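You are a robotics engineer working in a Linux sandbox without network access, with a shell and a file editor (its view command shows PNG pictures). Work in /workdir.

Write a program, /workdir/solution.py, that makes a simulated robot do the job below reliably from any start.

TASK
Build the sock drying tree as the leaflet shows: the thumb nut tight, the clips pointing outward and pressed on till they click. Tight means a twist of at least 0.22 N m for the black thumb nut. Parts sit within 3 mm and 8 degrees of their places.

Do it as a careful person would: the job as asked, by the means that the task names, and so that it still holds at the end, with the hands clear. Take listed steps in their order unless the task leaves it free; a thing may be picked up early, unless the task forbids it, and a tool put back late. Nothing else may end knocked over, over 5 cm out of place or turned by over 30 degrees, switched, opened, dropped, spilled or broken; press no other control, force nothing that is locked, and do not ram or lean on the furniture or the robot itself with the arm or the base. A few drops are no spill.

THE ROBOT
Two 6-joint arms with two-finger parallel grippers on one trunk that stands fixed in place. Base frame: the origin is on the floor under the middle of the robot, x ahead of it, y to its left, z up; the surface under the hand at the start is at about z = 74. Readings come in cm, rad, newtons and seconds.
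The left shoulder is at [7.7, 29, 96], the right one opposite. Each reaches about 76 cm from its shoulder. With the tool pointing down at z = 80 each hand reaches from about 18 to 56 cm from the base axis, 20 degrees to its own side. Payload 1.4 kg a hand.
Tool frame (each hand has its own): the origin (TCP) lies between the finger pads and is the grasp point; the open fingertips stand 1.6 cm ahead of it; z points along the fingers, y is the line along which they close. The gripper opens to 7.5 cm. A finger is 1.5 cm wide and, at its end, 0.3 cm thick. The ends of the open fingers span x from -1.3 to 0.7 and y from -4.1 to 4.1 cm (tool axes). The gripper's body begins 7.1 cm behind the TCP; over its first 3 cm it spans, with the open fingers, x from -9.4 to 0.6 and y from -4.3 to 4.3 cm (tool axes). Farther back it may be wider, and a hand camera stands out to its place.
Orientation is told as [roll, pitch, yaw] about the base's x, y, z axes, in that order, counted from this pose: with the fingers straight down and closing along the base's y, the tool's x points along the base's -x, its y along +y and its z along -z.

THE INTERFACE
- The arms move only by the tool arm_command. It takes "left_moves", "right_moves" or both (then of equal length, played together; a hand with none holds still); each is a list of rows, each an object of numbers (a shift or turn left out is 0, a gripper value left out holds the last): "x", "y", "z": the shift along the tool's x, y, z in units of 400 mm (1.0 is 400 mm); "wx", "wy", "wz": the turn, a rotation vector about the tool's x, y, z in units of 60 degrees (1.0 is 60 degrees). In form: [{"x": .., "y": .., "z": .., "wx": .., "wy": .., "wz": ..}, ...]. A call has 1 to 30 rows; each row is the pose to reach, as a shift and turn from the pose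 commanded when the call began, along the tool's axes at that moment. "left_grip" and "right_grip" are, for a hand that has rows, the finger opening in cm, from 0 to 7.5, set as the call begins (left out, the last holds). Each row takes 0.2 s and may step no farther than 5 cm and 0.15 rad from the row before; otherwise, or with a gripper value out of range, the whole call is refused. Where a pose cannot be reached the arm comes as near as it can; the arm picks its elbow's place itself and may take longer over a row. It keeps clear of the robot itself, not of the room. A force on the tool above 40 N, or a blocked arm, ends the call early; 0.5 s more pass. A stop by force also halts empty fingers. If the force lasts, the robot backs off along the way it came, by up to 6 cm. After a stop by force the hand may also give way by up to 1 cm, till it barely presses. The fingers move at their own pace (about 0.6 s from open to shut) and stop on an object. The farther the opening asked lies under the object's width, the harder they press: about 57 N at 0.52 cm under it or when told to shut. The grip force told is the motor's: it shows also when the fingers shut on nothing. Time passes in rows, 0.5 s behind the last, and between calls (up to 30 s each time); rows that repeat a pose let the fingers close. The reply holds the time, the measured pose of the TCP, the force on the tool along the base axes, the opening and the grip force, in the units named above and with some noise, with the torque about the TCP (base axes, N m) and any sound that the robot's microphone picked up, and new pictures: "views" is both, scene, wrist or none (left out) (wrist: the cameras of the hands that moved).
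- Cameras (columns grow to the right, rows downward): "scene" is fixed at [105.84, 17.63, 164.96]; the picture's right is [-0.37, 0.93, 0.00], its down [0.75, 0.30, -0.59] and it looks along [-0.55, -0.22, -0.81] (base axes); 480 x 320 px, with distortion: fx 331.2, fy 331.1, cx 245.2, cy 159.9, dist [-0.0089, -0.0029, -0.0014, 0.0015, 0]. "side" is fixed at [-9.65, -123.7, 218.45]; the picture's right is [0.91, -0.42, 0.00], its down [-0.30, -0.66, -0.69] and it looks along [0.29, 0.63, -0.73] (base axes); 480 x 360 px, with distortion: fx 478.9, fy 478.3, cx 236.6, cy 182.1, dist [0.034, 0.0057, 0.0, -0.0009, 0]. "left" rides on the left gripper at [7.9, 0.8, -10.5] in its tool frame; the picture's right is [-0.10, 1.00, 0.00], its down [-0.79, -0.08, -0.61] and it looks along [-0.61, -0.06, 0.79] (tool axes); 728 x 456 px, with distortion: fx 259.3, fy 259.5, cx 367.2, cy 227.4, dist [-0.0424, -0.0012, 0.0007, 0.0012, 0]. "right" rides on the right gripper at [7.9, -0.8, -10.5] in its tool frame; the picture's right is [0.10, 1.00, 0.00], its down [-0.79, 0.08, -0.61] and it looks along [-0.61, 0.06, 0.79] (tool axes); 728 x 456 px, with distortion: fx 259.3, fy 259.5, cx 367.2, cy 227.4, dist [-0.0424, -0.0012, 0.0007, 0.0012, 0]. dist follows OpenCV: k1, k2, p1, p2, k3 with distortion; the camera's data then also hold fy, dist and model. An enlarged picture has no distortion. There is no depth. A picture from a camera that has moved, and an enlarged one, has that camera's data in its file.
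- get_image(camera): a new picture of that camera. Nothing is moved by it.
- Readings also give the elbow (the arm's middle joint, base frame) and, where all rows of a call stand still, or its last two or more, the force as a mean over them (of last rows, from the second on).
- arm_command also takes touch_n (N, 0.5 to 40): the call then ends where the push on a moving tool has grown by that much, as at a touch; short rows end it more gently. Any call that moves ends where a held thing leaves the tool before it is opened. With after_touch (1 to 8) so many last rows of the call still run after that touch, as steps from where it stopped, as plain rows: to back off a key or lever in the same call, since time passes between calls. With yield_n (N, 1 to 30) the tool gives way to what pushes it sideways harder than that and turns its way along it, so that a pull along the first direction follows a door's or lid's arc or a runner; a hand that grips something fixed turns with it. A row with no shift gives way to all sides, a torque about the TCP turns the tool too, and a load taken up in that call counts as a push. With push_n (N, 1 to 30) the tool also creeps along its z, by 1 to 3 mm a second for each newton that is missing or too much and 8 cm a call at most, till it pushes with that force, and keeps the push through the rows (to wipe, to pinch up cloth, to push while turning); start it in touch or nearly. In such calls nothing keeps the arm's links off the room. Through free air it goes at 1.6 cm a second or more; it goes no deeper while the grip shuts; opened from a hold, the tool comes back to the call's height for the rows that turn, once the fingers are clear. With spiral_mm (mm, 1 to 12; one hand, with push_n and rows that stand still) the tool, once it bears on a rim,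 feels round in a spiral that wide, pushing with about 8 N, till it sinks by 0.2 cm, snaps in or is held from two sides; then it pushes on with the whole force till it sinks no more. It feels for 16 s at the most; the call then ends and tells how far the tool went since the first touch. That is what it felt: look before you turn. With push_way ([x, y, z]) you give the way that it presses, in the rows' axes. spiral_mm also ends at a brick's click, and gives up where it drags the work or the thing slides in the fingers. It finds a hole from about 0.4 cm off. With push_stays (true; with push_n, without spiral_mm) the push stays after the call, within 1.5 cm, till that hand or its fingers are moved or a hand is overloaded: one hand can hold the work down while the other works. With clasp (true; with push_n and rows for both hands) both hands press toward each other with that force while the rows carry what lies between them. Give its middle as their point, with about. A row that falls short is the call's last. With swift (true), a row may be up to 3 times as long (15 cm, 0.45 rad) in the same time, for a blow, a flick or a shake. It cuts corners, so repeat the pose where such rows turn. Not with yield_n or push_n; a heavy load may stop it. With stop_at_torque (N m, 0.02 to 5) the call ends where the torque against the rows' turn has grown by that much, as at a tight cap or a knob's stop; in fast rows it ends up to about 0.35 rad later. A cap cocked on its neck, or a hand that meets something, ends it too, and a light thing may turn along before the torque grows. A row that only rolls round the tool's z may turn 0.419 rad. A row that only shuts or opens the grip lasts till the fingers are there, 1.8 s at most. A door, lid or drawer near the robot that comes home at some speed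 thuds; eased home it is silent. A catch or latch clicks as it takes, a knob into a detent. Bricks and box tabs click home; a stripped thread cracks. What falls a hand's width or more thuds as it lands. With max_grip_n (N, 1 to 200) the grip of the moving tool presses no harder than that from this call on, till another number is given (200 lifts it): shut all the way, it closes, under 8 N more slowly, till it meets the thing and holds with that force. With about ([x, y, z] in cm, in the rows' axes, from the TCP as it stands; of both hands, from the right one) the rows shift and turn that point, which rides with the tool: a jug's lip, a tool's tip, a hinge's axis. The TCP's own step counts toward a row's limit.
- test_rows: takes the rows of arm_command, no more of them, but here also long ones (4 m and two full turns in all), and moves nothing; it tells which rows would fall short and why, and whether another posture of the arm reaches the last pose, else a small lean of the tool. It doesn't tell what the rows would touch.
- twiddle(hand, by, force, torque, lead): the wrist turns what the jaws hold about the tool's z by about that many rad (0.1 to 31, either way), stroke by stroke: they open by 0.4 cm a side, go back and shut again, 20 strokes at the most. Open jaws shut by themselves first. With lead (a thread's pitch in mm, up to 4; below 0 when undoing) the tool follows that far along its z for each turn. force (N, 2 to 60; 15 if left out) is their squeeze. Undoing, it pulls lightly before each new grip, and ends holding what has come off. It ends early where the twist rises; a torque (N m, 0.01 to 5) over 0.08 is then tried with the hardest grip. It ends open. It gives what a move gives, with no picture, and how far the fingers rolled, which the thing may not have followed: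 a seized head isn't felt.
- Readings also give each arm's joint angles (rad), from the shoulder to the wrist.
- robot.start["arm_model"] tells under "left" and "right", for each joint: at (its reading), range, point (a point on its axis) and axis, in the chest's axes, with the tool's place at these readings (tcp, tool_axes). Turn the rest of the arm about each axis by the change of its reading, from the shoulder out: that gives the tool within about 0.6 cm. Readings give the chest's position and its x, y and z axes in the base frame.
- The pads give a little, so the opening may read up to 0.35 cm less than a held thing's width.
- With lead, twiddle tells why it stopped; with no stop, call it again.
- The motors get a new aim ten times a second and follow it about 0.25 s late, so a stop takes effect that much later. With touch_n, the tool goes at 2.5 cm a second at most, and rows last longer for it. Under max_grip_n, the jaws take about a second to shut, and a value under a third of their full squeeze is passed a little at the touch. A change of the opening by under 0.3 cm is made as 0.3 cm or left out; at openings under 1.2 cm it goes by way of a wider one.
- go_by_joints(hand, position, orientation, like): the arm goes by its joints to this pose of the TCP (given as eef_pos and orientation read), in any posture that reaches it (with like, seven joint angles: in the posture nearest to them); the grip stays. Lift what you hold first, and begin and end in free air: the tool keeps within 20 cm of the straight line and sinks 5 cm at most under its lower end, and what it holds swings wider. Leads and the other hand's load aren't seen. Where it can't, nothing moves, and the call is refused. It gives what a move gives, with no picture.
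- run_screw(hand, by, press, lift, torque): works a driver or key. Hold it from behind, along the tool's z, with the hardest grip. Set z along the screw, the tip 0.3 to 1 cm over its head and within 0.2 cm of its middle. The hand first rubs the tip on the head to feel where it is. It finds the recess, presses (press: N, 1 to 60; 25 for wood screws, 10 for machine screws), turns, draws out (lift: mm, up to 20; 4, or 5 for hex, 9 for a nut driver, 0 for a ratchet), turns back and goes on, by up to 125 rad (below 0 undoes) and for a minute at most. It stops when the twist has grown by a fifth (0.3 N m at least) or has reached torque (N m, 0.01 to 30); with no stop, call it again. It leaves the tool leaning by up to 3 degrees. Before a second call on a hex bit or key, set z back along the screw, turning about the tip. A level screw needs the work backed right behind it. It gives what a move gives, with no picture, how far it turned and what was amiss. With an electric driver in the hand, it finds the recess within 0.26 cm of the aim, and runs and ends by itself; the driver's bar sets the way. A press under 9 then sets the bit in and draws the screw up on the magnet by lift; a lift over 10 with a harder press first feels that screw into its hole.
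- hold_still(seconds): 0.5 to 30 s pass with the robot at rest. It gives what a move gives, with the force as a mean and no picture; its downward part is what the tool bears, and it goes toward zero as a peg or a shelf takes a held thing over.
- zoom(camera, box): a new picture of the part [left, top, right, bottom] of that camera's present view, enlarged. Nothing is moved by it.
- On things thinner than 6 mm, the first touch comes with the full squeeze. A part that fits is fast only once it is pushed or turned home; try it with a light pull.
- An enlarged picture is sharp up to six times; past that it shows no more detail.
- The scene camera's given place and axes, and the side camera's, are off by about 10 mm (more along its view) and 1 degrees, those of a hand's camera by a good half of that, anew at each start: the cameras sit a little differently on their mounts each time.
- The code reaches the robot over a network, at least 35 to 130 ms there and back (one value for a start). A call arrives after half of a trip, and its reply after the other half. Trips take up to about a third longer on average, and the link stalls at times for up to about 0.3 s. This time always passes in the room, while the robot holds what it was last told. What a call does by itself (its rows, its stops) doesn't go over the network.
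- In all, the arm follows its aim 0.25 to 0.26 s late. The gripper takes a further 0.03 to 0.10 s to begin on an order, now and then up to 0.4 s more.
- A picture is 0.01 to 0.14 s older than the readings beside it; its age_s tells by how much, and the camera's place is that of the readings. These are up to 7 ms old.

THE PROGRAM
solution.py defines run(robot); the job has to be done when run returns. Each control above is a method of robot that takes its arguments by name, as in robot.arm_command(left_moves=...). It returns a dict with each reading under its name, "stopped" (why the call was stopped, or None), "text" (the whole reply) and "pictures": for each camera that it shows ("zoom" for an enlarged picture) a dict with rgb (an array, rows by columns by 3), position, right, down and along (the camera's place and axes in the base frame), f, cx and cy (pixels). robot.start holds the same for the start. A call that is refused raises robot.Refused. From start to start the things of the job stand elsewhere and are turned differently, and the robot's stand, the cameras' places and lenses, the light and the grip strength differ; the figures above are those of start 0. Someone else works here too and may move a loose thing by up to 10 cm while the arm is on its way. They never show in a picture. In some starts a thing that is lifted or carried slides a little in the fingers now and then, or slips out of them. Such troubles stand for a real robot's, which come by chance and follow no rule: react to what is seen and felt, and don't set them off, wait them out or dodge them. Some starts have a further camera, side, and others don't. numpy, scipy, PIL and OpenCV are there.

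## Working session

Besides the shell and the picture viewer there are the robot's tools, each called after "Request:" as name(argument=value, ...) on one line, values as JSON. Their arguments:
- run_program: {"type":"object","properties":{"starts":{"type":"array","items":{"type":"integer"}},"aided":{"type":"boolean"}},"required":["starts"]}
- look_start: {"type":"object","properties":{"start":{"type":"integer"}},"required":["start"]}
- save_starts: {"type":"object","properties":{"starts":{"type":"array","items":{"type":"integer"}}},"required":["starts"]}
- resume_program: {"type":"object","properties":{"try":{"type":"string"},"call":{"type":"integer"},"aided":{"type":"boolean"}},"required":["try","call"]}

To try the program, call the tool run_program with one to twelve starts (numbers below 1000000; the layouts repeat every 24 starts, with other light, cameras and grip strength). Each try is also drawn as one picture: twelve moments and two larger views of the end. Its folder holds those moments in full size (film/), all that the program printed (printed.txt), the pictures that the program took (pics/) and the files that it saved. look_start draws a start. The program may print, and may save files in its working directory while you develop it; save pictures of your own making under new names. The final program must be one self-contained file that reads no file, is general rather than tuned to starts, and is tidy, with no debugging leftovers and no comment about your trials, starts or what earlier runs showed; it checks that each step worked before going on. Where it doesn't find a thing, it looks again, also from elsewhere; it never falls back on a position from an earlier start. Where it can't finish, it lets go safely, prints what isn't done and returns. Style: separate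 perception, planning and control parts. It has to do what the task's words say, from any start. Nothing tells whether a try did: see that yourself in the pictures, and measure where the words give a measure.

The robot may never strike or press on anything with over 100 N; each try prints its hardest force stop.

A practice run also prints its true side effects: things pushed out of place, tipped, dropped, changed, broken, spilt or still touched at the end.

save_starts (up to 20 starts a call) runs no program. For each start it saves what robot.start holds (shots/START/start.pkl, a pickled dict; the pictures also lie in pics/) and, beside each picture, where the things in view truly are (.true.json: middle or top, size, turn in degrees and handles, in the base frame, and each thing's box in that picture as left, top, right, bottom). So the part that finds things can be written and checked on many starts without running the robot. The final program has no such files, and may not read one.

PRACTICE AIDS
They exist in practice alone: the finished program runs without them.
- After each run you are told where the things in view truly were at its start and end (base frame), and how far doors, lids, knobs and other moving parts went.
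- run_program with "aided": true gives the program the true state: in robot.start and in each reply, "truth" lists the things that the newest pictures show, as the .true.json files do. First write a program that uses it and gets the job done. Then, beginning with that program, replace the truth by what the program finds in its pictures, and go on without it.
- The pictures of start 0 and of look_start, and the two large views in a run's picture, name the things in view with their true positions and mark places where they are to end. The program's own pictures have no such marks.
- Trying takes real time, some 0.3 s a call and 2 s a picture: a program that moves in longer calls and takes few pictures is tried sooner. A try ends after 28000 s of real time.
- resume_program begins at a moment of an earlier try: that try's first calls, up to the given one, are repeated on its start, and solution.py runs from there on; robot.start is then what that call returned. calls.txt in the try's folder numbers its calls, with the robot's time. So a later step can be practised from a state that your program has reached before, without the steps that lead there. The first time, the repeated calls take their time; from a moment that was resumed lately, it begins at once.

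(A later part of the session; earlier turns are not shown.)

```bash
cd /workdir && cat src/i_hand.py src/g_eyes.py
```

```text
# ======================================================================================
# Control: one arm with its gripper
# ======================================================================================

class Trouble(Exception):
    """A step went wrong in a way that another try may mend."""

    def __init__(self, message, lost_near=None):
        super().__init__(message)
        self.lost_near = lost_near


@dataclass
class Held:
    kind: Kind
    width: float
    expected: np.ndarray    # its place in the tool frame, as it was taken or first measured
    place: np.ndarray       # and as last seen
    measured: bool = False


class Hand:
    """Moves the true tool pose.

    The joints are soft and stick: each trails its aim by its friction and by a bias that is learnt. For fine
    moves the aim is shaken, less and less, which leaves the joints in the middle of their friction's range.
    """

    SHAKE = np.array([10, 27, -22, 15, -12, 12]) * 1e-3

    def __init__(self, robot, world, name):
        self.robot, self.world, self.name, self.side = robot, world, name, SIDES[name]
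        self.held, self.q, self.heard = None, posture(self.read_tool(robot.start, name), self.side), ""
        self.given_mount = world.mounts[name]
        self._note(robot.start)
        self.aim, self.opening, self.aim_known = self.q.copy(), self.width, True
        self.bias = np.zeros(6)

    @staticmethod
    def read_tool(reply, name):
        return pose(reply[name + "_eef_pos"], Rotation.from_euler("xyz", reply[name + "_orientation"]).as_rotvec()) @ FINGERS_DOWN

    @property
    def tool(self):
        return self.world.tool(self.name, self.q)

    @property
    def load(self):
        """The place of the held part."""
        return self.tool @ self.held.place

    def _note_tool(self, reading):
        q = posture(reading, self.side)
        if np.isfinite(q).all():
            self.world.arm_moved(self.name, np.abs(q - self.q).max())
            self.q = q

    def note_camera(self, reading):
        self._note_tool(reading @ inverse(self.given_mount))

    def _note(self, reply):
        self._note_tool(self.read_tool(reply, self.name))
        self.width = reply[self.name + "_grip_width"]
        self.force, self.torque = np.array(reply[self.name + "_force"]), np.array(reply[self.name + "_torque"])
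        self.heard += "".join(line for line in reply["text"].splitlines() if line.startswith("heard"))

    def _call(self, control, **arguments):
        DEV.call()  # dev
        try:
            reply = control(**arguments)
        except self.robot.Refused as refusal:
            raise Trouble(f"the {self.name} arm refused a move: {refusal}") from refusal
        self._note(reply)
        DEV.reply(self, reply)  # dev
        return reply

    def _send(self, aims, opening):
        """Plays a list of aims, with rows added where they lie too far apart."""
        rows, last, options = [], self.aim, {}
        for aim in aims:
            step = between(forward(last, self.side), forward(aim, self.side))
            rows += list(np.linspace(last, aim, 2 + int(max(norm(step[:3]) / 4.2, norm(step[3:]) / 0.135)))[1:])
            last = aim
        if opening is not None:
            self.opening = options[self.name + "_grip"] = float(opening)
        for first in range(0, len(rows), 30):
            chunk = np.clip(rows[first:first + 30], JOINT_LOW - (0, 0, 0.1, 0, 0, 0), JOINT_HIGH)
            steps = inverse(forward(self.aim, self.side)) @ forward(chunk, self.side)
            moves = [dict(zip(("x", "y", "z", "wx", "wy", "wz"), np.r_[T[:3, 3] / 40, turn_of(T) / (60 * DEG)].tolist())) for T in steps]
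            reply = self._call(self.robot.arm_command, **{self.name + "_moves": moves}, **options)
            self.aim = chunk[-1]
            stop = reply["stopped"] or "out of reach" * ("out of reach" in reply["text"])
            if stop:
                self.aim, self.aim_known = self.q.copy(), False
            if self.held and ("left the tool" in stop or self.width < 0.4 * self.held.width - 0.02):
                name, point, self.held = self.held.kind.name, apply(self.load, self.held.kind.middle), None
                raise Trouble(f"the {name} slipped out of the {self.name} hand", point)
            if stop:
                raise Trouble(f"the {self.name} arm was stopped: {stop}")

    def readings_for(self, tool):
        true = posture(tool, self.side)
        if not np.isfinite(true).all():
            raise Trouble(f"the {self.name} arm can't reach a pose")
        return true - self.world.joint_errors(self.name, true)

    def _push_offset(self, q, force):
        """The part of the aim that makes the tool push with a force."""
        return jacobian(q, self.side, forward(q, self.side)[:3, 3])[:3].T @ force / 100 / STIFFNESS

    def follow(self, postures, opening=None, force=None, learn=0.25, shake=None):
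        """Takes the readings through the postures, pushing with a force if one is given."""
        aims, passed, sense = [], self.q, np.zeros(6)
        for k, q in enumerate(postures):
            moving = np.abs(q - passed) > 2e-3
            sense, passed = np.where(moving, np.sign(q - passed), sense), np.where(moving, q, passed)
            aim = q + self.bias + (sense * FRICTION_LAG if shake is None else (-1) ** k * shake[k] * self.SHAKE)
            aims.append(aim if force is None else aim + self._push_offset(q, force))
        self._send(aims, opening)
        DEV.follow(self, postures[-1], shake)  # dev
        if force is None and self.aim_known:
            self.bias += learn * np.clip(postures[-1] - self.q, -0.015, 0.015)

    def travel(self, corners, opening=None):
        pace, postures = 2.2 if self.held else 3.4, []
        for a, b in zip(corners, corners[1:]):
            step = between(forward(a, self.side), forward(b, self.side))
            postures += list(np.linspace(a, b, 2 + int(max(norm(step[:3]) / pace, norm(step[3:]) / 0.11)))[1:])
        before = postures[-2] if len(postures) > 1 else corners[0]
        self.follow(postures[:-1] + [before + share * (postures[-1] - before) for share in (0.6, 0.9, 1)], opening)

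    def glide(self, goal, pace=0.5, start=None, **options):
        """Takes the tool along a straight line."""
        start = self.tool if start is None else start
        step = between(start, goal)
        count = 1 + int(max(norm(step[:3]) / pace, norm(step[3:]) / 0.08))
        self.follow([self.readings_for(nudged(start, step * k / count)) for k in range(1, count + 1)], **options)

    def ease(self, goal, start=None, rows=28, **options):
        """A short and exact straight move."""
        start = self.tool if start is None else start
        step, shares = between(start, goal), np.linspace(0, 1, rows)
        postures = [self.readings_for(nudged(start, step * min(1, share / 0.65))) for share in shares]
        self.follow(postures, shake=np.r_[np.linspace(1, 0.12, rows - 1), 0], **options)

    def swing(self, axis, hold, first, last, **options):
        """Takes the tool, whose pose is given in an upright frame, round that frame's axis from one angle to another."""
        angles = np.linspace(first, last, 2 + int(abs(last - first) / 0.131))[1:]
        self.follow([self.readings_for(axis @ upright((0, 0, 0), angle) @ hold) for angle in angles], **options)

    def settle(self, goal, point, tolerance):
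        """Brings a point of the tool to its place in the goal pose."""
        bias = self.bias.copy()
        for _ in range(4):
            self.ease(goal, learn=0.6)
            miss = apply(goal, point) - apply(self.tool, point)
            DEV.note("settle", miss * 10, between(self.tool, goal)[3:] / DEG)  # dev
            if norm(miss * (1, 1, 0.5)) < tolerance:
                break
            if norm(miss) > 0.4 and norm(self.force) > 8:
                self.bias = bias
                raise Trouble(f"the {self.name} hand has met something")

    def grip(self, opening):
        """Opens or shuts the fingers with the arm slack where it is."""
        rows = 2 + int(abs(opening - self.width) / 2.5)
        self._send([self.q + self.bias] * rows, opening)

    def reset_aim(self):
        """A stop of either arm leaves the aim unknown; this sets it anew. The hand must be in free air."""
        tool = forward(self.q, self.side)
        angles = Rotation.from_matrix((tool @ FINGERS_DOWN)[:3, :3]).as_euler("xyz")
        aim = self.q.copy()
        self._call(self.robot.go_by_joints, hand=self.name, position=tool[:3, 3].tolist(), orientation=angles.tolist())
        self.aim, self.aim_known = aim, True


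NUDGED = ((0.7, 0.7, 0), np.array([0, 0, 8]) * DEG)     # moves that a thing may have made, along and about the base's axes
SHOVED = ((4, 4, 0), np.array([0, 0, 20]) * DEG)
FALLEN = ((2, 2, 1.2), np.array([12, 12, 15]) * DEG)
DRIFTED = ((0.04, 0.04, 0.03), np.array([0.1, 0.1, 0.5]) * DEG)
SETTLED = ((0.08, 0.08, 0.08), np.array([1, 1, 3]) * DEG)
COCKED = ((0.3, 0.3, 0.3), np.array([5, 5, 8]) * DEG)
LAID = ((0.8, 0.8, 0.01), np.array([0.05, 0.05, 4]) * DEG)


class Eyes:
    """Takes pictures with the hands' cameras and keeps the world up to date with them."""

    def __init__(self, robot, world):
        self.robot, self.world = robot, world
        self.gains = {name: colour_gain([robot.start["pictures"][name]]) for name in SIDES}

    def lens(self, hand, tool=None):
        """The hand's camera, where it is now or where it would be with the tool at a pose."""
        tool = hand.tool if tool is None else tool
        return Lens(self.robot.start["pictures"][hand.name], tool @ self.world.mounts[hand.name])

    def _view(self, hand, picture):
        hand.note_camera(camera_pose(picture))
        return View(picture, self.lens(hand).place, self.gains[hand.name])

    def wide_picture(self, hand):
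        DEV.call()  # dev
        return self.robot.get_image(camera=hand.name)["pictures"][hand.name]

    def closeup(self, hand, points, slack):
        """An enlarged view of these points with some room round them; None if they don't show."""
        lens = self.lens(hand)
        pixels = lens.pixels(points)
        shown = lens.shows(pixels)
        if shown.mean() < 0.25:
            return None
        room = slack * lens.focal[0] / np.median(lens.local(points)[shown, 2]) + 3
        low, high = pixels[shown].min(0) - room, pixels[shown].max(0) + room
        size = lens.size * np.clip(((high - low) / lens.size).max(), 1 / 6, 0.98)
        corner = np.clip((low + high - size) / 2, 0, lens.size - size)
        DEV.call()  # dev
        return self._view(hand, self.robot.zoom(camera=hand.name, box=np.r_[corner, corner + size].round(1).tolist())["pictures"]["zoom"])

    def blockers(self, hand, without=None, tool=None):
        tool = hand.tool if tool is None else tool
        found = [(hand_shape(round(hand.width, 2)), tool)]
        found += [(thing.kind.shape, thing.place) for thing in self.world.things if thing is not without]
        if hand.held and hand.held is not without:
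            found.append((hand.held.kind.shape, tool @ hand.held.place))
        return found

    def sight_fingers(self, hand):
        """Finds out how the camera sits on the hand."""
        shape, spread = hand_shape(round(hand.width, 2)), self.world.spread(hand.name, hand.q)
        view = self.closeup(hand, apply(hand.tool, shape.points), 0.5)
        starts = [hand.tool @ pose(shift) for shift in np.vstack([np.zeros(3), np.eye(3), -np.eye(3)]) * 0.6]
        fit = Fitter(view, shape, []).fit(hand.tool, spread, starts)
        DEV.fit("fingers", view, shape, hand.tool, spread, [], starts, fit)  # dev
        if fit.exact:
            self.world.learn(hand.name, hand.q, fit)
        return fit.exact

    def sight(self, hand, thing, starts=(), move=None, mover=None):
        """Measures a thing where it is believed to be; failing that, allows for a move of it, or of what carries it.

        Returns the fit if it is good.
        """
        world, shape = self.world, thing.kind.shape
        spread = world.spread(hand.name, hand.q, thing)
        slack = min(1.5, 0.5 + 2 * math.sqrt(spread[:2, :2].trace())) + (move[0][0] if move else 0)
        view = self.closeup(hand, apply(thing.place, thing.kind.probes), slack)
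        if view is None:
            return None
        fitter = Fitter(view, shape, self.blockers(hand, thing))
        fit = fitter.fit(thing.place, spread, starts)
        DEV.fit(thing.kind.name, view, shape, thing.place, spread, fitter.blockers, starts, fit)  # dev
        if move and not fit.exact:
            unmoved = world.covariance.copy()
            world.doubt(mover or thing, *move)
            wider = fitter.fit(thing.place, world.spread(hand.name, hand.q, thing), thing.kind.lookalikes(thing.place))
            DEV.fit(thing.kind.name + " moved", view, shape, thing.place, world.spread(hand.name, hand.q, thing), fitter.blockers, thing.kind.lookalikes(thing.place), wider)  # dev
            if wider.good and wider.merit > fit.merit + 0.1:
                fit = wider
            else:
                world.covariance = unmoved
        if not fit.good:
            return None
        world.learn(hand.name, hand.q, fit, thing)
        if thing in world.loose(CLIP) and fit.exact and wire_is_under(view, fit.place, fitter.blockers):
            DEV.log("wire is under")  # dev
            thing.place = thing.place @ CLIP_ON_ITS_BACK
        return fit

    def examine(self, hand, thing):
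        """Measures a loose thing from close by. It is forgotten if it isn't there, and replaced if it lies in another way."""
        fit = self.sight(hand, thing, move=FALLEN if thing.askew else NUDGED)
        if not fit or fit.match < (0.8 if thing.askew else 0.9):
            other = self._fit_fallen(hand, thing.kind, thing.middle, math.atan2(*thing.place[1::-1, 0]), 1.5, thing)
            if not fit or other and other.match > fit.match + 0.1 and not self.world.must_lie_flat(thing.kind, other.place, thing):
                self.world.things.remove(thing)
                self._register_fallen(hand, thing.kind, other)

    def sight_held(self, hand):
        """Measures how the held part sits in the fingers, where it shows. It can slide along them and swing between them."""
        held, tool = hand.held, hand.tool
        shape, guess = held.kind.shape, tool @ held.place
        view = self.closeup(hand, apply(guess, held.kind.probes), 0.8)
        if view is None:
            return False
        fitter, pad = Fitter(view, shape, self.blockers(hand, held)), apply(inverse(held.place), (0, 0, PAD))
        carry = lever(guess[:3, 3] - apply(guess, pad))
        spread = carry @ spread_of(tool, (0.1, 0.06, 0.06), np.array([1, 1, 1.5]) * DEG) @ carry.T
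        fit = fitter.fit(tool @ held.expected, spread)
        DEV.fit("held " + held.kind.name, view, shape, tool @ held.expected, spread, fitter.blockers, None, fit)  # dev
        if fit.seen < 6 and held.measured:
            return True
        if not (fit.exact and fit.outline > 0.85):
            starts = held.kind.lookalikes(guess) + [turned_about(guess, pad, angle * DEG * tool[:3, 1]) for angle in (-25, -12, 12, 25)]
            starts += [guess @ pose((along, 0, 0)) for along in (-1.1, 1.1) if held.kind.slender]
            spread = carry @ spread_of(tool, (0.4, 0.08, 0.4), np.array([2, 8, 5]) * DEG) @ carry.T
            wider = fitter.fit(guess, spread, starts)
            DEV.fit("held swung " + held.kind.name, view, shape, guess, spread, fitter.blockers, starts, wider)  # dev
            if wider.good and wider.merit > fit.merit + 0.1 and (not fit.good or fitter.gap(fit.place, wider.place) > 0.06):
                fit, held.measured = wider, False
        if fit.good:
            turn = 0 if held.kind.period else -yaw_of(inverse(guess) @ fit.place)
            held.place = inverse(tool) @ fit.place @ upright((0, 0, 0), turn)
            held.expected, held.measured = held.expected if held.measured else held.place, True
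        return fit.good

    def hex_scores(self, hand, stand, yaws):
        view = self.closeup(hand, apply(stand.place, np.linspace(POST_TOP, HEX_TOP, 9)[:, None] * UP), 0.8)
        scores = hex_scores(view, stand.place, yaws, self.blockers(hand, stand)) if view else np.zeros(len(yaws))
        DEV.hexagon(view, stand, yaws, scores, self.blockers(hand, stand))  # dev
        return scores

    def covered(self, hand, view, things):
        """The part of a view that the hand, its load and these things take up."""
        shapes = [(hand_shape(round(hand.width, 2)), hand.tool)] + [(thing.kind.shape, thing.place) for thing in things]
        shapes += [(hand.held.kind.shape, hand.load)] if hand.held else []
        return cv2.dilate(np.max([view.silhouette(shape, place) for shape, place in shapes], 0), np.ones((7, 7)))

    def glance(self, hand, picture=None, again=0):
        """Brings the loose things in line with a wide view, which it returns: measures new ones, and so many known ones again."""
        view, matched = self._view(hand, picture or self.wide_picture(hand)), []
        covered = self.covered(hand, view, [thing for thing in self.world.things if thing.mounted])
        even_if_cut = {STAND, DRIP, HUB}.intersection(self.world.missing) - {hand.held and hand.held.kind}
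        found = [patch for kind in KINDS if len(self.world.mounted(kind)) < kind.count for patch in patches(view, kind, covered)
                 if patch.on_table and patch.has_size(0.6) and (patch.whole or kind in even_if_cut)]
        DEV.glance(view, covered, found)  # dev
        for patch in sorted(found, key=lambda each: (each.kind.count, -each.kind.length)):
            kind, middle = patch.kind, self.lens(hand).on_level(patch.pixel[None], TABLE + patch.kind.middle[2])[0]
            if not within_reach(middle):
                continue
            thing = self._known(hand, kind, middle, patch.yaw, matched)
            if thing is None:
                thing = self._register(hand, kind, middle, patch.yaw)
            elif again > 0 and (kind.count == 1 or thing.sightings < 3):
                again -= 1
                if not self.sight(hand, thing, [thing.place, shifted(thing.place, (middle - thing.middle) * (1, 1, 0))]):
                    thing = self._register(hand, kind, middle, patch.yaw) or thing
            matched += [thing] if thing else []
        self._forget_absent(hand, view, covered, matched)
        return view

    def search(self, hand):
        """Looks for missing parts on the table, and then on other parts and in the tree."""
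        view, world = self.glance(hand), self.world
        floors = [(TABLE + 0.7, lambda point: within_reach(point) and world.table.from_edge(point) > -1)]
        floors += [(hub.place[2, 3] + 1.7, lambda point: apart(point, hub.middle) < 14) for hub in world.mounted(HUB)]
        for kind, (level, bears) in itertools.product(world.missing, floors):
            known = self.covered(hand, view, [thing for thing in world.things if thing.kind is kind])
            for patch in sorted(patches(view, kind, known, level), key=lambda each: abs(each.length - 1.1))[:4]:
                middle = view.on_level(patch.pixel[None], level + kind.middle[2])[0]
                if kind in world.missing and patch.has_size(0.3 if kind.slender else 0.55) and bears(middle):
                    slack = 1.5 + max(0, 1 - patch.length) * kind.length / 2
                    self._register_fallen(hand, kind, self._fit_fallen(hand, kind, middle, patch.yaw, slack))

    def _fit_fallen(self, hand, kind, middle, yaw, slack, without=None):
        """A convincing fit of a part that lies in any way about a middle, if there is one."""
        starts, spread = kind.tumbles(middle, yaw), spread_of(np.eye(4), *FALLEN)
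        view = self.closeup(hand, np.vstack([apply(start, kind.probes) for start in starts]), slack)
        if view is None:
            return None
        fitter = Fitter(view, kind.shape, self.blockers(hand, without))
        fit = Fitter(view, kind.shape, fitter.blockers[:1]).fit(starts[0], spread, starts)
        fit = fitter.fit(fit.place, spread, kind.lookalikes(fit.place))
        DEV.fit("fallen " + kind.name, view, kind.shape, starts[0], spread, fitter.blockers, starts, fit)  # dev
        height = apply(fit.place, kind.probes)[:, 2].min() - TABLE
        borne = -0.8 < height < 1.2 or height > 0 and self.world.props(kind, fit.place, without)
        return fit if fit.good and fit.match > 0.78 and fit.seen > 1.5 * kind.length and borne else None

    def _register_fallen(self, hand, kind, fit):
        if fit and self.world.must_lie_flat(kind, fit.place):
            self.world.learn(hand.name, hand.q, fit, self.world.add(kind, laid_flat(kind, fit.place), *LAID))
        elif fit:
            self.world.learn(hand.name, hand.q, fit, self.world.add(kind, fit.place, *FALLEN))

    def _known(self, hand, kind, middle, yaw, matched):
        lens = self.lens(hand)
        for thing in sorted(self.world.loose(kind), key=lambda each: apart(each.middle, middle)):
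            doubt = math.sqrt(self.world.spread(hand.name, hand.q, thing)[:2, :2].trace())
            aligned = not kind.slender or abs(heading(yaw + math.pi / 2) @ thing.place[:3, 0]) < math.sin(25 * DEG)
            seen_at = lens.on_level(lens.pixels([thing.middle]), middle[2])[0]
            if thing not in matched and aligned and apart(seen_at, middle) < 1.5 + 0.08 * kind.length + 2.5 * doubt:
                return thing
        return None

    def _register(self, hand, kind, middle, yaw):
        places = [upright((*middle[:2], TABLE), each) @ pose((-kind.middle[0], 0, 0)) for each in (yaw, yaw + math.pi)]
        starts = places if kind.slender else kind.lookalikes(places[0])
        thing = self.world.add(kind, starts[0], (5, 5, 0.01), np.array([0.05, 0.05, 15]) * DEG)
        view = self.closeup(hand, np.vstack([apply(start, kind.probes) for start in starts]), 1.2)
        spread = self.world.spread(hand.name, hand.q, thing)
        fitter = view and Fitter(view, kind.shape, self.blockers(hand, thing))
        fit = view and fitter.fit(starts[0], spread, starts)
        DEV.fit("new " + kind.name, view, kind.shape, starts[0], spread, fitter and fitter.blockers, starts, fit)  # dev
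        if not (fit and fit.good and fit.outline > 0.65 and apart(apply(fit.place, kind.middle), middle) < 2 + kind.length / 2):
            self.world.things.remove(thing)
            return None
        thing.place = upright((*fit.place[:2, 3], TABLE), yaw_of(fit.place))
        self.world.learn(hand.name, hand.q, fit, thing)
        for twin in self.world.loose(kind):
            if twin is not thing and apart(twin.middle, thing.middle) < 2.0:
                self.world.things.remove(twin)
        return thing

    def _forget_absent(self, hand, view, covered, matched):
        lens, table = self.lens(hand), view.mask("table")
        for thing in self.world.loose():
            pixels = lens.pixels((apply(thing.place, thing.kind.probes) + thing.middle) / 2)
            sure = self.world.spread(hand.name, hand.q, thing)[:2, :2].trace() < 0.3 ** 2
            if thing not in matched and sure and lens.shows(pixels).all() and not looked_up(covered, pixels).any():
                if looked_up(table, pixels).mean() > 0.85:
                    DEV.log("gone", thing.kind.name, thing.middle)  # dev
                    self.world.things.remove(thing)
        for kind in KINDS:
            held = hand.held is not None and hand.held.kind is kind
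            spare = len(self.world.loose(kind)) + len(self.world.mounted(kind)) + held - kind.count
            fresh = [thing for thing in matched if thing.kind is kind and thing.sightings == 1]
            unseen = [thing for thing in self.world.loose(kind) if thing not in matched]
            unseen.sort(key=lambda thing: min((apart(thing.middle, each.middle) for each in fresh), default=0))
            for thing in unseen[:max(0, spare)]:
                DEV.log("surplus", thing.kind.name, thing.middle)  # dev
                self.world.things.remove(thing)

    def map_table(self, shots):
        """From wide pictures, each with its hand and that hand's readings."""
        views = []
        for hand, q, picture in shots:
            tool = self.world.tool(hand.name, q)
            view = View(picture, self.lens(hand, tool).place, self.gains[hand.name])
            views.append((view, cv2.dilate(view.silhouette(hand_shape(OPEN), tool), np.ones((7, 7)))))
        self.world.table = TableMap(views)
```

```bash
cd /workdir && sed -n 1,300p src/j_job.py
```

```text
# ======================================================================================
# The job
# ======================================================================================

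class Job:
    PARKED = (35, 22, 100, 0, 10)                                                   # bearing, radius, height, yaw, pitch
    SURVEY = ((-25, 20, 98, 30, 0), (-25, 34, 98, 60, 10), (-22, 42, 105, 5, 28), (20, 34, 98, -60, 10),
              (0, 34, 98, 30, 10), (0, 34, 98, 60, 10), (20, 41, 102, 30, 20))
    SITE = np.array([35.6, 3.0, TABLE])                                             # where the hands reach all of the tree
    STAND_LIFT, STAND_PULL = 13.0, 3.5
    NUT_TOUCH, NUT_TORQUE = 0.11, 0.35                                              # N m beyond the arm's own friction
    MOST_TROUBLES, MOST_STEPS = 25, 120

    def __init__(self, robot):
        start = robot.start
        self.world = World({name: inverse(Hand.read_tool(start, name)) @ camera_pose(start["pictures"][name]) for name in SIDES})
        self.hands = [Hand(robot, self.world, name) for name in SIDES]
        self.eyes, self.planner = Eyes(robot, self.world), Planner(self.world, self.hands)
        self.active = None              # the hand that is not parked
        self.lost_near = None           # where a part has last gone missing
        self.hexagon_known = self.nut_tight = self.troubled = self.tree_lost = False

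    # ---- getting about

    @staticmethod
    def station(hand, bearing, radius, height, yaw, pitch):
        """A pose given from the hand's shoulder, with angles in degrees that count outward."""
        position = shoulder(hand.side) * (1, 1, 0) + radius * heading(hand.side * bearing * DEG) + height * UP
        return tool_pose(position, hand.side * (bearing + yaw) * DEG, pitch * DEG)

    def travel(self, hand, tool, opening=None):
        if self.active not in (None, hand):
            self.park(self.active)
        self.active = hand
        if opening is not None and opening > hand.opening:
            hand.opening = opening
        way = self.planner.route(hand, hand.readings_for(tool))
        if way is None and opening is not None and hand.width < opening - 0.5:
            hand.opening = hand.width
            self.travel(hand, tool)
            hand.grip(opening)
        elif way is None:
            self.planner.setbacks.append((hand.name, tool))
            raise Trouble(f"the {hand.name} hand found no free way")
        else:
            hand.travel(way, opening)

    def park(self, hand):
        self.active = hand
        self.travel(hand, self.station(hand, *self.PARKED))
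        self.active = None

    # ---- looking

    def survey(self):
        shots = []
        for hand in self.hands:
            self.park(hand)
        for hand in self.hands:
            mount_known = False
            for station in self.SURVEY:
                self.travel(hand, self.station(hand, *station), OPEN)
                picture = self.eyes.wide_picture(hand)
                shots.append((hand, hand.q, picture))
                self.eyes.gains[hand.name] = colour_gain([shot[2] for shot in shots if shot[0] is hand])
                mount_known = mount_known or self.measure_mount(hand)
                if mount_known:
                    self.eyes.glance(hand, picture, again=3)
            if not mount_known:
                raise Trouble(f"the {hand.name} hand's fingers did not show")
        self.eyes.map_table(shots)
        self.look_round()
        DEV.world(self)  # dev

    def measure_mount(self, hand):
        """Finds out how the camera sits on the hand, from the fingers at two openings."""
        seen = self.eyes.sight_fingers(hand)
        hand.grip(2.5)
        seen &= self.eyes.sight_fingers(hand)
        hand.grip(OPEN)
        return seen

    def look_at(self, point, count, distances=(6, 9), hands=None):
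        """Takes a hand to one lookout on a point after another, and yields it at each."""
        for hand, tool in self.planner.lookouts(point, hands or [self.active or self.hands[0]], distances)[:count]:
            self.travel(hand, tool, OPEN)
            yield hand

    def look_round(self):
        """Looks where a part has gone missing and then over the table, each time from other places, till all are known."""
        if self.lost_near is not None and self.world.missing:
            point, self.lost_near = self.planner.ground_under(self.lost_near), None
            for hand in self.look_at(point, 3, (11, 15), self.hands):
                self.eyes.search(hand)
                if not self.world.missing:
                    return
        for hand, station in itertools.product(sorted(self.hands, key=lambda each: each is not self.active), self.SURVEY):
            tool = self.station(hand, *(station + self.planner.random.uniform(-1, 1, 5) * (8, 3, 1.5, 15, 5)))
            if self.world.missing and self.planner.has_room(hand, tool):
                self.travel(hand, tool, OPEN)
                self.eyes.search(hand)

    def loose(self, kind):
        if not self.world.loose(kind):
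            raise Trouble(f"no {kind.name} is to be seen")
        return self.world.loose(kind)

    def find_tree(self):
        """Looks for the tree round the place where it stood."""
        stand = self.world.mounted(STAND)[0]
        mark = (self.world.mounted(HUB) or [stand])[0]
        for hand in self.look_at(apply(stand.place, POST_TOP * UP), 3, (12, 15)):
            if self.eyes.sight(hand, mark, move=SHOVED, mover=stand):
                self.tree_lost = self.hexagon_known = False
                return
        self.tree_lost = False
        raise Trouble("the tree is not to be seen")

    def measure_hexagon(self):
        """Turns the stand's frame so that it has the flats of the hexagon where the hub has those of its bore."""
        stand, yaws, scores = self.world.mounted(STAND)[0], np.arange(60) * DEG, 0
        for hand in self.look_at(apply(stand.place, (POST_TOP + 2) * UP), 3):
            if self.eyes.sight(hand, stand, move=NUDGED):
                scores = scores + self.eyes.hex_scores(hand, stand, yaws)
        if np.ptp(scores) == 0:
            raise Trouble("the stand's hexagon did not show")
        DEV.log("hexagon", np.argmax(scores), np.round(scores[::3], 1))  # dev
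        stand.place = stand.place @ upright((0, 0, 0), yaws[np.argmax(scores)] - yaw_of(stand.place))
        self.hexagon_known = True

    # ---- handling

    def approach(self, pick):
        """Takes the open hand over a loose thing, for a fresh look at it and at what lies round it."""
        hand, thing, grasp, kind = pick.hand, pick.thing, pick.grasp, pick.thing.kind
        DEV.log("grasp", kind.name, hand.name, thing.middle, "cost", pick.cost, "pitch", 180 - tilt_of(grasp.tool) / DEG, "skew", grasp.skew / DEG)  # dev
        self.travel(hand, shifted(thing.place @ grasp.tool, grasp.rise * UP), grasp.opening)
        top = thing.place[:3, 2].copy()
        self.eyes.glance(hand)
        if thing in self.world.things:
            self.eyes.examine(hand, thing)
        if thing not in self.world.things or thing.place[:3, 2] @ top < 0:
            raise Trouble(f"the {kind.name} is not as it was seen", thing.middle)
        if not self.planner.still_free(pick):
            raise Trouble(f"the way to the {kind.name} is no longer free")

    def close_on(self, pick):
        hand, thing, grasp, kind = pick.hand, pick.thing, pick.grasp, pick.thing.kind
        goal = thing.place @ grasp.tool
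        if apart(hand.tool[:3, 3], goal[:3, 3]) > 0.3 or norm(between(hand.tool, goal)[3:]) > 3 * DEG:
            hand.glide(shifted(goal, grasp.rise * UP))
        hand.glide(shifted(goal, 0.8 * UP))
        hand.settle(goal, (0, 0, PAD), 0.12)
        miss = apply(inverse(goal), hand.tool[:3, 3]) * (1, 0, 1)
        hand.grip(0)
        DEV.log("gripped", hand.width, "of", grasp.width)  # dev
        if not -0.4 < hand.width - grasp.width < 0.3 or hand.width < 0.4 * grasp.width - 0.02:
            hand.grip(min(OPEN, max(grasp.opening, hand.width + self.planner.RELEASE)))
            self.world.doubt(thing, *NUDGED)
            raise Trouble(f"the fingers did not close well on the {kind.name}")
        self.world.things.remove(thing)
        place = shifted(inverse(grasp.closed), -miss)
        hand.held = Held(kind, grasp.width, place, place)

    def take(self, pick):
        self.approach(pick)
        self.close_on(pick)
        pick.hand.glide(self.planner.way_out(pick.hand, pick.grasp.rise), pace=0.8)
        self.check_load(pick.hand)

    def check_load(self, hand):
        if not self.eyes.sight_held(hand):
            raise Trouble(f"the {hand.held.kind.name} doesn't show in the {hand.name} hand")

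    def let_go(self, hand, opening, rise, seat=None):
        """Opens the fingers, draws them out and up, and returns the thing that they leave on a seat or on the table."""
        kind, world = hand.held.kind, self.world
        thing = world.add(kind, seat.place, *SETTLED, seat) if seat else world.add(kind, laid_flat(kind, hand.load), *LAID)
        hand.held = None
        hand.grip(opening)
        if abs(hand.tool[2, 1]) > 0.3:
            hand.glide(shifted(hand.tool, -3 * hand.tool[:3, 2] * (1, 1, 0)), force=-0.5 * UP)
        hand.glide(self.planner.way_out(hand, rise))
        return thing

    def put_down(self, hand):
        """Lays the held part on the table, if possible where it can be taken for mounting."""
        kind = hand.held.kind
        for _ in range(3):
            grasp, ghost = Grasp.for_laying(hand.held), Thing(kind, hand.load, None)
            picks = [Pick(hand, ghost, grasp, 0)]
            place = self.planner.resting_place(ghost, picks, self.planner.mountings(kind))[1]
            place = self.planner.resting_place(ghost, picks)[1] if place is None else place
            if place is None:
                break
            DEV.log("put down", kind.name, apply(place, kind.middle), yaw_of(place) / DEG)  # dev
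            self.travel(hand, shifted(place @ grasp.tool, grasp.rise * UP))
            self.eyes.glance(hand)
            self.eyes.sight_held(hand)
            goal = place @ Grasp.for_laying(hand.held).tool
            if norm(between(hand.tool, goal)[3:]) < 20 * DEG and distances(apply(place, kind.probes), self.planner.obstacles(hand)).min() > 1.5:
                hand.glide(shifted(goal, 0.8 * UP))
                hand.ease(goal, rows=16, force=-1.0 * UP)
                return self.leave(hand, grasp.opening, grasp.rise)
        raise Trouble(f"there is no room to lay the {kind.name} down")

    def leave(self, hand, opening, rise):
        """Lets go of a thing on the table, and measures how it has come to lie."""
        thing = self.let_go(hand, opening, rise)
        self.eyes.examine(hand, thing)
        if thing not in self.world.things:
            self.lost_near = thing.middle
            self.look_round()

    def rescue(self, thing):
        """Takes a part that lies askew, hemmed in or at the limit of reach, and lays it in a free place."""
        for hand in self.look_at(thing.middle, 2, (5, 8, 12), self.hands):
            self.eyes.examine(hand, thing)
            if thing not in self.world.things:
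                raise Trouble(f"the {thing.kind.name} is not as it was seen", thing.middle)
        pick = self.planner.rescue(thing)
        if pick is None:
            self.planner.setbacks.clear()
            raise Trouble(f"neither hand can take the {thing.kind.name}")
        self.take(pick)
        self.put_down(pick.hand)

    # ---- the stand

    def set_up_stand(self):
        """One step towards having the stand at its site: clears a part out of its way, or slides it there."""
        stand, planner = self.loose(STAND)[0], self.planner
        if planner.site is None:
            site = self.SITE * (1, math.copysign(1, self.loose(NUT)[0].middle[1]), 1)
            planner.site = upright(site + (max(0, 7.5 - self.world.table.from_edge(site)), 0, 0))
        if apart(stand.middle, planner.site[:3, 3]) < 1.2:
            planner.site, stand.mounted = None, True
            return
        hindering = [thing for thing in self.world.loose() if thing is not stand and planner.in_the_way(thing)]
        picks = [pick for thing in hindering if (pick := planner.staging(thing, planner.mountings(thing.kind)))]
        if picks:
            pick = min(picks, key=lambda each: each.cost)
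            self.take(pick)
            self.put_down(pick.hand)
        else:
            self.slide_stand(stand)

    def slide_stand(self, stand):
        """The stand is too heavy to lift, so the hand takes most of its weight and slides it."""
        pick, goal = self.planner.drag(stand)
        if pick is None:
            self.planner.setbacks.clear()
            raise Trouble("neither hand can slide the stand")
        hand, known = pick.hand, self.world.loose()
        self.approach(pick)
        if any(self.planner.in_the_path(thing) for thing in self.world.loose() if thing not in known):
            raise Trouble("a part has come into the stand's path")
        self.close_on(pick)
        start, end = hand.tool, goal @ pick.grasp.tool
        hand.glide(start, force=self.STAND_LIFT / 2 * UP)
        for attempt in range(4):
            way = (goal[:3, 3] - hand.load[:3, 3]) * (1, 1, 0)
            DEV.log("slide", hand.load[:3, 3], "tilt", tilt_of(hand.load) / DEG, "way", way, hand.force)  # dev
            if norm(way) < 0.5:
                break
            end = shifted(end, way * (attempt > 0))
            hand.glide(end, pace=0.6, start=start, force=self.STAND_LIFT * UP + self.STAND_PULL * way / norm(way))
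            start = end
        level = upright((*hand.load[:2, 3], TABLE), yaw_of(hand.load)) @ pick.grasp.tool
        hand.glide(level, start=level, force=self.STAND_LIFT / 2 * UP)
        hand.glide(level, start=level, learn=0)
        self.leave(hand, OPEN, pick.grasp.rise)

    # ---- mounting

    def advance(self, kind):
        """Mounts a part of this kind, or else lays one where it can be taken for that."""
        if kind is HUB and not self.hexagon_known:
            self.measure_hexagon()
        things, mountings = self.loose(kind), self.planner.mountings(kind)
        pick = self.planner.direct(things, mountings)
        if pick:
            self.take(pick)
            return self.mount(pick.hand)
        picks = [pick for thing in things if (pick := self.planner.staging(thing, mountings))]
        if not picks:
            return self.rescue(things[self.planner.random.integers(len(things))])
        pick = min(picks, key=lambda each: each.cost)
        self.take(pick)
        self.put_down(pick.hand)

    @staticmethod
    def over(hand, seat, height):
        """The tool pose that holds the part so high over its seat."""
        return shifted(seat.place, height * seat.place[:3, 2]) @ inverse(hand.held.place)

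    def sight_mounted(self, hand, thing, move=None):
        """Measures a part of the tree. All but the stand have play, and may have been shifted in it by a touch."""
        if thing.seat:
            self.world.reseat(thing)
```

```bash
cd /workdir && sed -n 301,560p src/j_job.py
```

```text
        return self.eyes.sight(hand, thing, move=move, mover=self.world.mounted(STAND)[0])

    def sight_tree(self, hand, anchor):
        """Measures the tree afresh: the hub, which shows best, and then what the next part goes on."""
        self.world.doubt(self.world.mounted(STAND)[0], *DRIFTED)
        if anchor.kind in (ARM, CLAMP):
            self.sight_mounted(hand, self.world.mounted(HUB)[0], NUDGED)
        if not self.sight_mounted(hand, anchor, NUDGED):
            self.tree_lost = True
            raise Trouble(f"the {anchor.kind.name} is not where it was seen")

    def height_over(self, hand, seat):
        """Measures the held part and what it goes on; returns how high it is over its seat."""
        self.sight_mounted(hand, seat.anchor)
        self.check_load(hand)
        DEV.log("offset", seat.miss(hand.load)[:3], seat.miss(hand.load)[3:] / DEG)  # dev
        return seat.miss(hand.load)[2]

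    def mount(self, hand):
        kind, world, planner = hand.held.kind, self.world, self.planner
        seat = planner.best_seat(hand, world.free_seats(kind), Grasp.of(hand.held), planner.tree_obstacles(hand, kind))[0]
        if seat is None:
            raise Trouble(f"the {kind.name} can't be mounted as it is held")
        DEV.log("mount", kind.name, hand.name, seat.place[:3, 3], yaw_of(seat.place) / DEG)  # dev
        self.travel(hand, planner.viewpoint(hand, self.eyes, self.over(hand, seat, seat.gates[0] + 2), seat.anchor))
        self.sight_tree(hand, seat.anchor)
        self.check_load(hand)
        self.travel(hand, self.over(hand, seat, seat.gates[0] + 1.2))
        for gate in seat.gates:
            (self.hook_on if kind is HUB and gate == seat.gates[-1] else self.pass_gate)(hand, seat, gate)
        self.lower_home(hand, seat)
        if kind is CLIP:
            self.press_till_click(hand, seat)
        self.confirm(hand, self.let_go(hand, hand.held.width + planner.RELEASE, 3.5, seat))
        planner.setbacks.clear()

    def line_up(self, hand, seat, gate, aside):
        """Brings the bore just over what it has to find, and returns the tool pose for that."""
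        hand.glide(self.over(hand, seat, gate + 0.8), pace=0.4)
        foot = hand.held.place[:3, 3]
        for _ in range(3):
            hand.settle(shifted(self.over(hand, seat, gate + 0.5), aside), foot, 0.1)
            self.height_over(hand, seat)
            if apart(hand.load[:3, 3] - aside, apply(seat.place, gate * UP)) < 0.25:
                break
        return shifted(self.over(hand, seat, gate + 0.5), aside)

    def pass_gate(self, hand, seat, gate):
        aside = np.zeros(3)
        for attempt in range(8):
            start = self.line_up(hand, seat, gate, aside)
            hand.ease(shifted(start, -1.4 * UP), start, force=-1.0 * UP)
            excess = self.height_over(hand, seat) - gate
            if excess < -0.45:
                return
            ray = hand.load[:3, 3] - self.eyes.lens(hand).eye
            aside = ray * (1, 1, 0) * np.clip(excess, -0.25, 0.25) / ray[2] + 0.1 * (attempt > 1) * heading(2.4 * attempt)
            DEV.log("stuck", gate, excess, aside)  # dev
        raise Trouble(f"the {hand.held.kind.name} doesn't go on")

    def hook_on(self, hand, seat, gate):
        """The hub's bore is a close fit. Tilted, its low corner reaches past the hexagon and is drawn against it."""
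        for turn, twist in zip((0, 120, 240, 180, 300, 60, 0, 120, 240, 180), (0, 0, 0, 0, 3, -3, -3, 3, 6, -6)):
            foot = hand.held.place[:3, 3]
            level = turned_about(self.over(hand, seat, gate), foot, twist * DEG * UP)
            way = heading(math.atan2(level[1, 0], level[0, 0]) + turn * DEG)
            tilted = turned_about(level, foot, 4.5 * DEG * np.cross(UP, way))
            over, down, across = (shifted(tilted, shift) for shift in (0.5 * way + 0.5 * UP, 0.5 * way, -0.9 * way))
            hand.glide(shifted(level, 0.6 * UP), pace=0.4, learn=0)
            hand.ease(over, rows=16, learn=0)
            hand.ease(down, over, rows=12, force=-1.5 * UP)
            hand.ease(across, down, force=-2.0 * UP)
            hand.ease(shifted(level, -0.2 * way - 0.7 * UP), across, force=-1.5 * UP)
            if self.height_over(hand, seat) < gate - 0.4:
                return
            DEV.log("stuck", gate, turn, twist)  # dev
        self.hexagon_known = False
        raise Trouble("the hub doesn't go on")

    def lower_home(self, hand, seat):
        """Takes a part that is past all gates down to its seat, and turns it straight there."""
        kind = hand.held.kind
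        rest = THREAD if kind is NUT else 0
        if seat.miss(hand.load)[2] > 1.5:
            hand.glide(self.over(hand, seat, 0.8), pace=0.3, learn=0)
        for force, skew in ((1.5, 1.5), (3.0, 2.0), (3.0, 3.0), (5.0, 5.0)):
            hand.ease(self.over(hand, seat, rest), force=-force * UP)
            if self.height_over(hand, seat) < rest + 0.25 and (not kind.slender or abs(seat.miss(hand.load)[5]) < skew * DEG):
                return
        raise Trouble(f"the {kind.name} doesn't go all the way down")

    def press_till_click(self, hand, seat):
        home, hand.heard = self.over(hand, seat, 0), ""
        for force in range(6, 33, 2):
            hand.follow([hand.readings_for(home)] * 2, force=-force * UP)
            DEV.log("press", force, hand.force, hand.tool[:3, 3] - home[:3, 3], hand.heard)  # dev
            if "snap" in hand.heard or "click" in hand.heard:
                break
        for share in (0.5, 0.1):
            hand.follow([hand.readings_for(home)] * 2, force=-share * force * UP)
        if not ("snap" in hand.heard or "click" in hand.heard):
            raise Trouble("the clip did not click")

    def confirm(self, hand, thing):
        """Checks, from other sides too if need be, that a part that has just been let go of is on its seat."""
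        seat, seen = thing.seat, False
        for _ in itertools.chain([hand], self.look_at(apply(seat.place, thing.kind.middle), 2)):
            self.sight_mounted(hand, seat.anchor)
            self.world.doubt(thing, *SETTLED)
            seen = self.eyes.sight(hand, thing, move=COCKED) or seen
            DEV.log("confirm", thing.kind.name, seen, seat.miss(thing.place)[:3] * 10, seat.miss(thing.place)[3:] / DEG)  # dev
            if seen and thing.sits:
                return
        if not seen:
            self.world.things.remove(thing)
        elif thing.kind is not CLIP:
            thing.mounted, thing.seat = False, None
        raise Trouble(f"the {thing.kind.name} doesn't sit right", thing.middle)

    # ---- the nut

    def tighten(self):
        """Screws the nut down, stroke by stroke, till it takes the torque."""
        nut, idle = self.world.mounted(NUT)[0], []
        hand, grasp, sweep = self.planner.stroke(nut)
        DEV.log("stroke", hand.name, sweep)  # dev
        if sweep < 0.5:
            raise Trouble("neither hand can turn the nut")
        self.travel(hand, shifted(upright(nut.place[:3, 3]) @ grasp.tool, grasp.rise * UP), grasp.opening)
        axis = self.sight_nut(hand, nut)
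        hand.glide(shifted(axis @ grasp.tool, 0.8 * UP))
        for _ in range(math.ceil(1.6 * THREAD / PITCH * 2 * math.pi / sweep)):
            hand.settle(axis @ grasp.tool, (0, 0, PAD), 0.15)
            hand.grip(0)
            if abs(hand.width - grasp.width) > 0.45:
                raise Trouble("the fingers did not close well on the nut")
            turned, tight = self.turn_nut(hand, axis, sweep, idle)
            hand.grip(grasp.opening)
            hand.swing(axis, grasp.tool, -turned, 0, learn=0)
            axis = self.sight_nut(hand, nut)
            if tight and nut.seat.miss(nut.place)[2] > 0.3:
                raise Trouble("the nut binds before it is down")
            if tight:
                self.nut_tight = True
                return hand.glide(shifted(hand.tool, grasp.rise * UP))
        raise Trouble("the nut doesn't get tight")

    def sight_nut(self, hand, nut):
        self.world.doubt(nut, (0.05, 0.05, 0.1), np.zeros(3))
        self.eyes.sight(hand, nut, move=NUDGED)
        DEV.log("nut", nut.seat.miss(nut.place)[:3])  # dev
        return upright(nut.place[:3, 3])

    def turn_nut(self, hand, axis, sweep, idle):
        """One stroke; returns its angle and whether the nut is tight. `idle` gathers angles and twists of free running."""
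        hold, turned, twists = inverse(axis) @ hand.tool, 0.0, [0.0]
        while turned < sweep - 0.05:
            bears = twists[-1] > self.NUT_TOUCH
            step = min(0.06 if bears or not turned else 0.26, sweep - turned)
            hand.swing(axis, hold, -turned, -turned - step, force=-(6.0 if bears else 1.5) * UP)
            turned += step
            twists.append(hand.torque[2] - np.median([twist for angle, twist in idle if abs(angle - turned) < 0.4] or [0.06]))
            DEV.log("turn", turned, hand.torque[2], twists[-1])  # dev
            if twists[-1] < self.NUT_TOUCH:
                idle.append((turned, hand.torque[2]))
            elif np.mean(twists[-2:]) > self.NUT_TORQUE:
                return turned, True
        return turned, False

    # ---- the whole

    def recover(self):
        """Gets the working hand clear and empty."""
        hand = self.active or self.hands[0]
        if hand.held and hand.held.kind is STAND:
            self.leave(hand, OPEN, 1.0)
        elif not hand.held and hand.opening < hand.width - 0.1:
            hand.grip(min(OPEN, hand.width + self.planner.RELEASE))
        hand.glide(self.planner.way_out(hand), learn=0)
        if not all(each.aim_known for each in self.hands):
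            for each in self.hands:
                each.reset_aim()
        if hand.held:
            self.put_down(hand)
        self.look_round()
        self.troubled = False

    def next_step(self):
        if self.troubled:
            return self.recover
        if self.world.table is None:
            return self.survey
        if self.tree_lost:
            return self.find_tree
        if askew := [thing for thing in self.world.things if thing.askew]:
            return partial(self.rescue, max(askew, key=lambda thing: thing.middle[2]))
        if not self.world.mounted(STAND):
            return self.set_up_stand
        if self.world.mounted(NUT) and not self.nut_tight:
            return self.tighten
        return next((partial(self.advance, kind) for kind in MOUNTS if len(self.world.mounted(kind)) < kind.count), None)

    def build(self):
        troubles = 0
        for _ in range(self.MOST_STEPS):
            step = self.next_step()
            if step is None or troubles >= self.MOST_TROUBLES:
                break
            DEV.checkpoint(self)  # dev
            try:
                step()
            except Trouble as trouble:
                print(f"Trying again: {trouble}.")
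                DEV.trouble(self, trouble)  # dev
                troubles, self.troubled, self.lost_near = troubles + 1, True, trouble.lost_near
                self.planner.setbacks += [(self.active.name, self.active.tool)] if self.active else []
        self.withdraw()
        DEV.world(self)  # dev
        print("\n".join(self.faults()) or "The sock drying tree is built.")

    def withdraw(self):
        """Leaves both hands empty and clear, as far as that can be done."""
        for hand in sorted(self.hands, key=lambda each: each is not self.active):
            for action in (self.unload, self.park):
                try:
                    action(hand)
                except Trouble as trouble:
                    print(f"While withdrawing: {trouble}.")

    def unload(self, hand):
        """Lets go of a part on whatever is under it."""
        if hand.held:
            hand.glide(shifted(hand.tool, -self.planner.depth_below(hand) * UP), learn=0)
            self.let_go(hand, min(OPEN, hand.width + 1.5), 3.5)

    def faults(self):
        counts = {kind: sum(thing.seat is None or thing.sits for thing in self.world.mounted(kind)) for kind in KINDS}
        found = [f"Not done: {kind.name}, {count} of {kind.count} in place." for kind, count in counts.items() if count < kind.count]
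        return found + ["Not done: the thumb nut is not tight."] * (not self.nut_tight)


def run(robot):
    robot = DEV.begin(robot)  # dev
    job = Job(robot)
    DEV.restore(job)  # dev
    with DEV.guard():  # dev
        job.build()  # dev
    return  # dev
    job.build()
```

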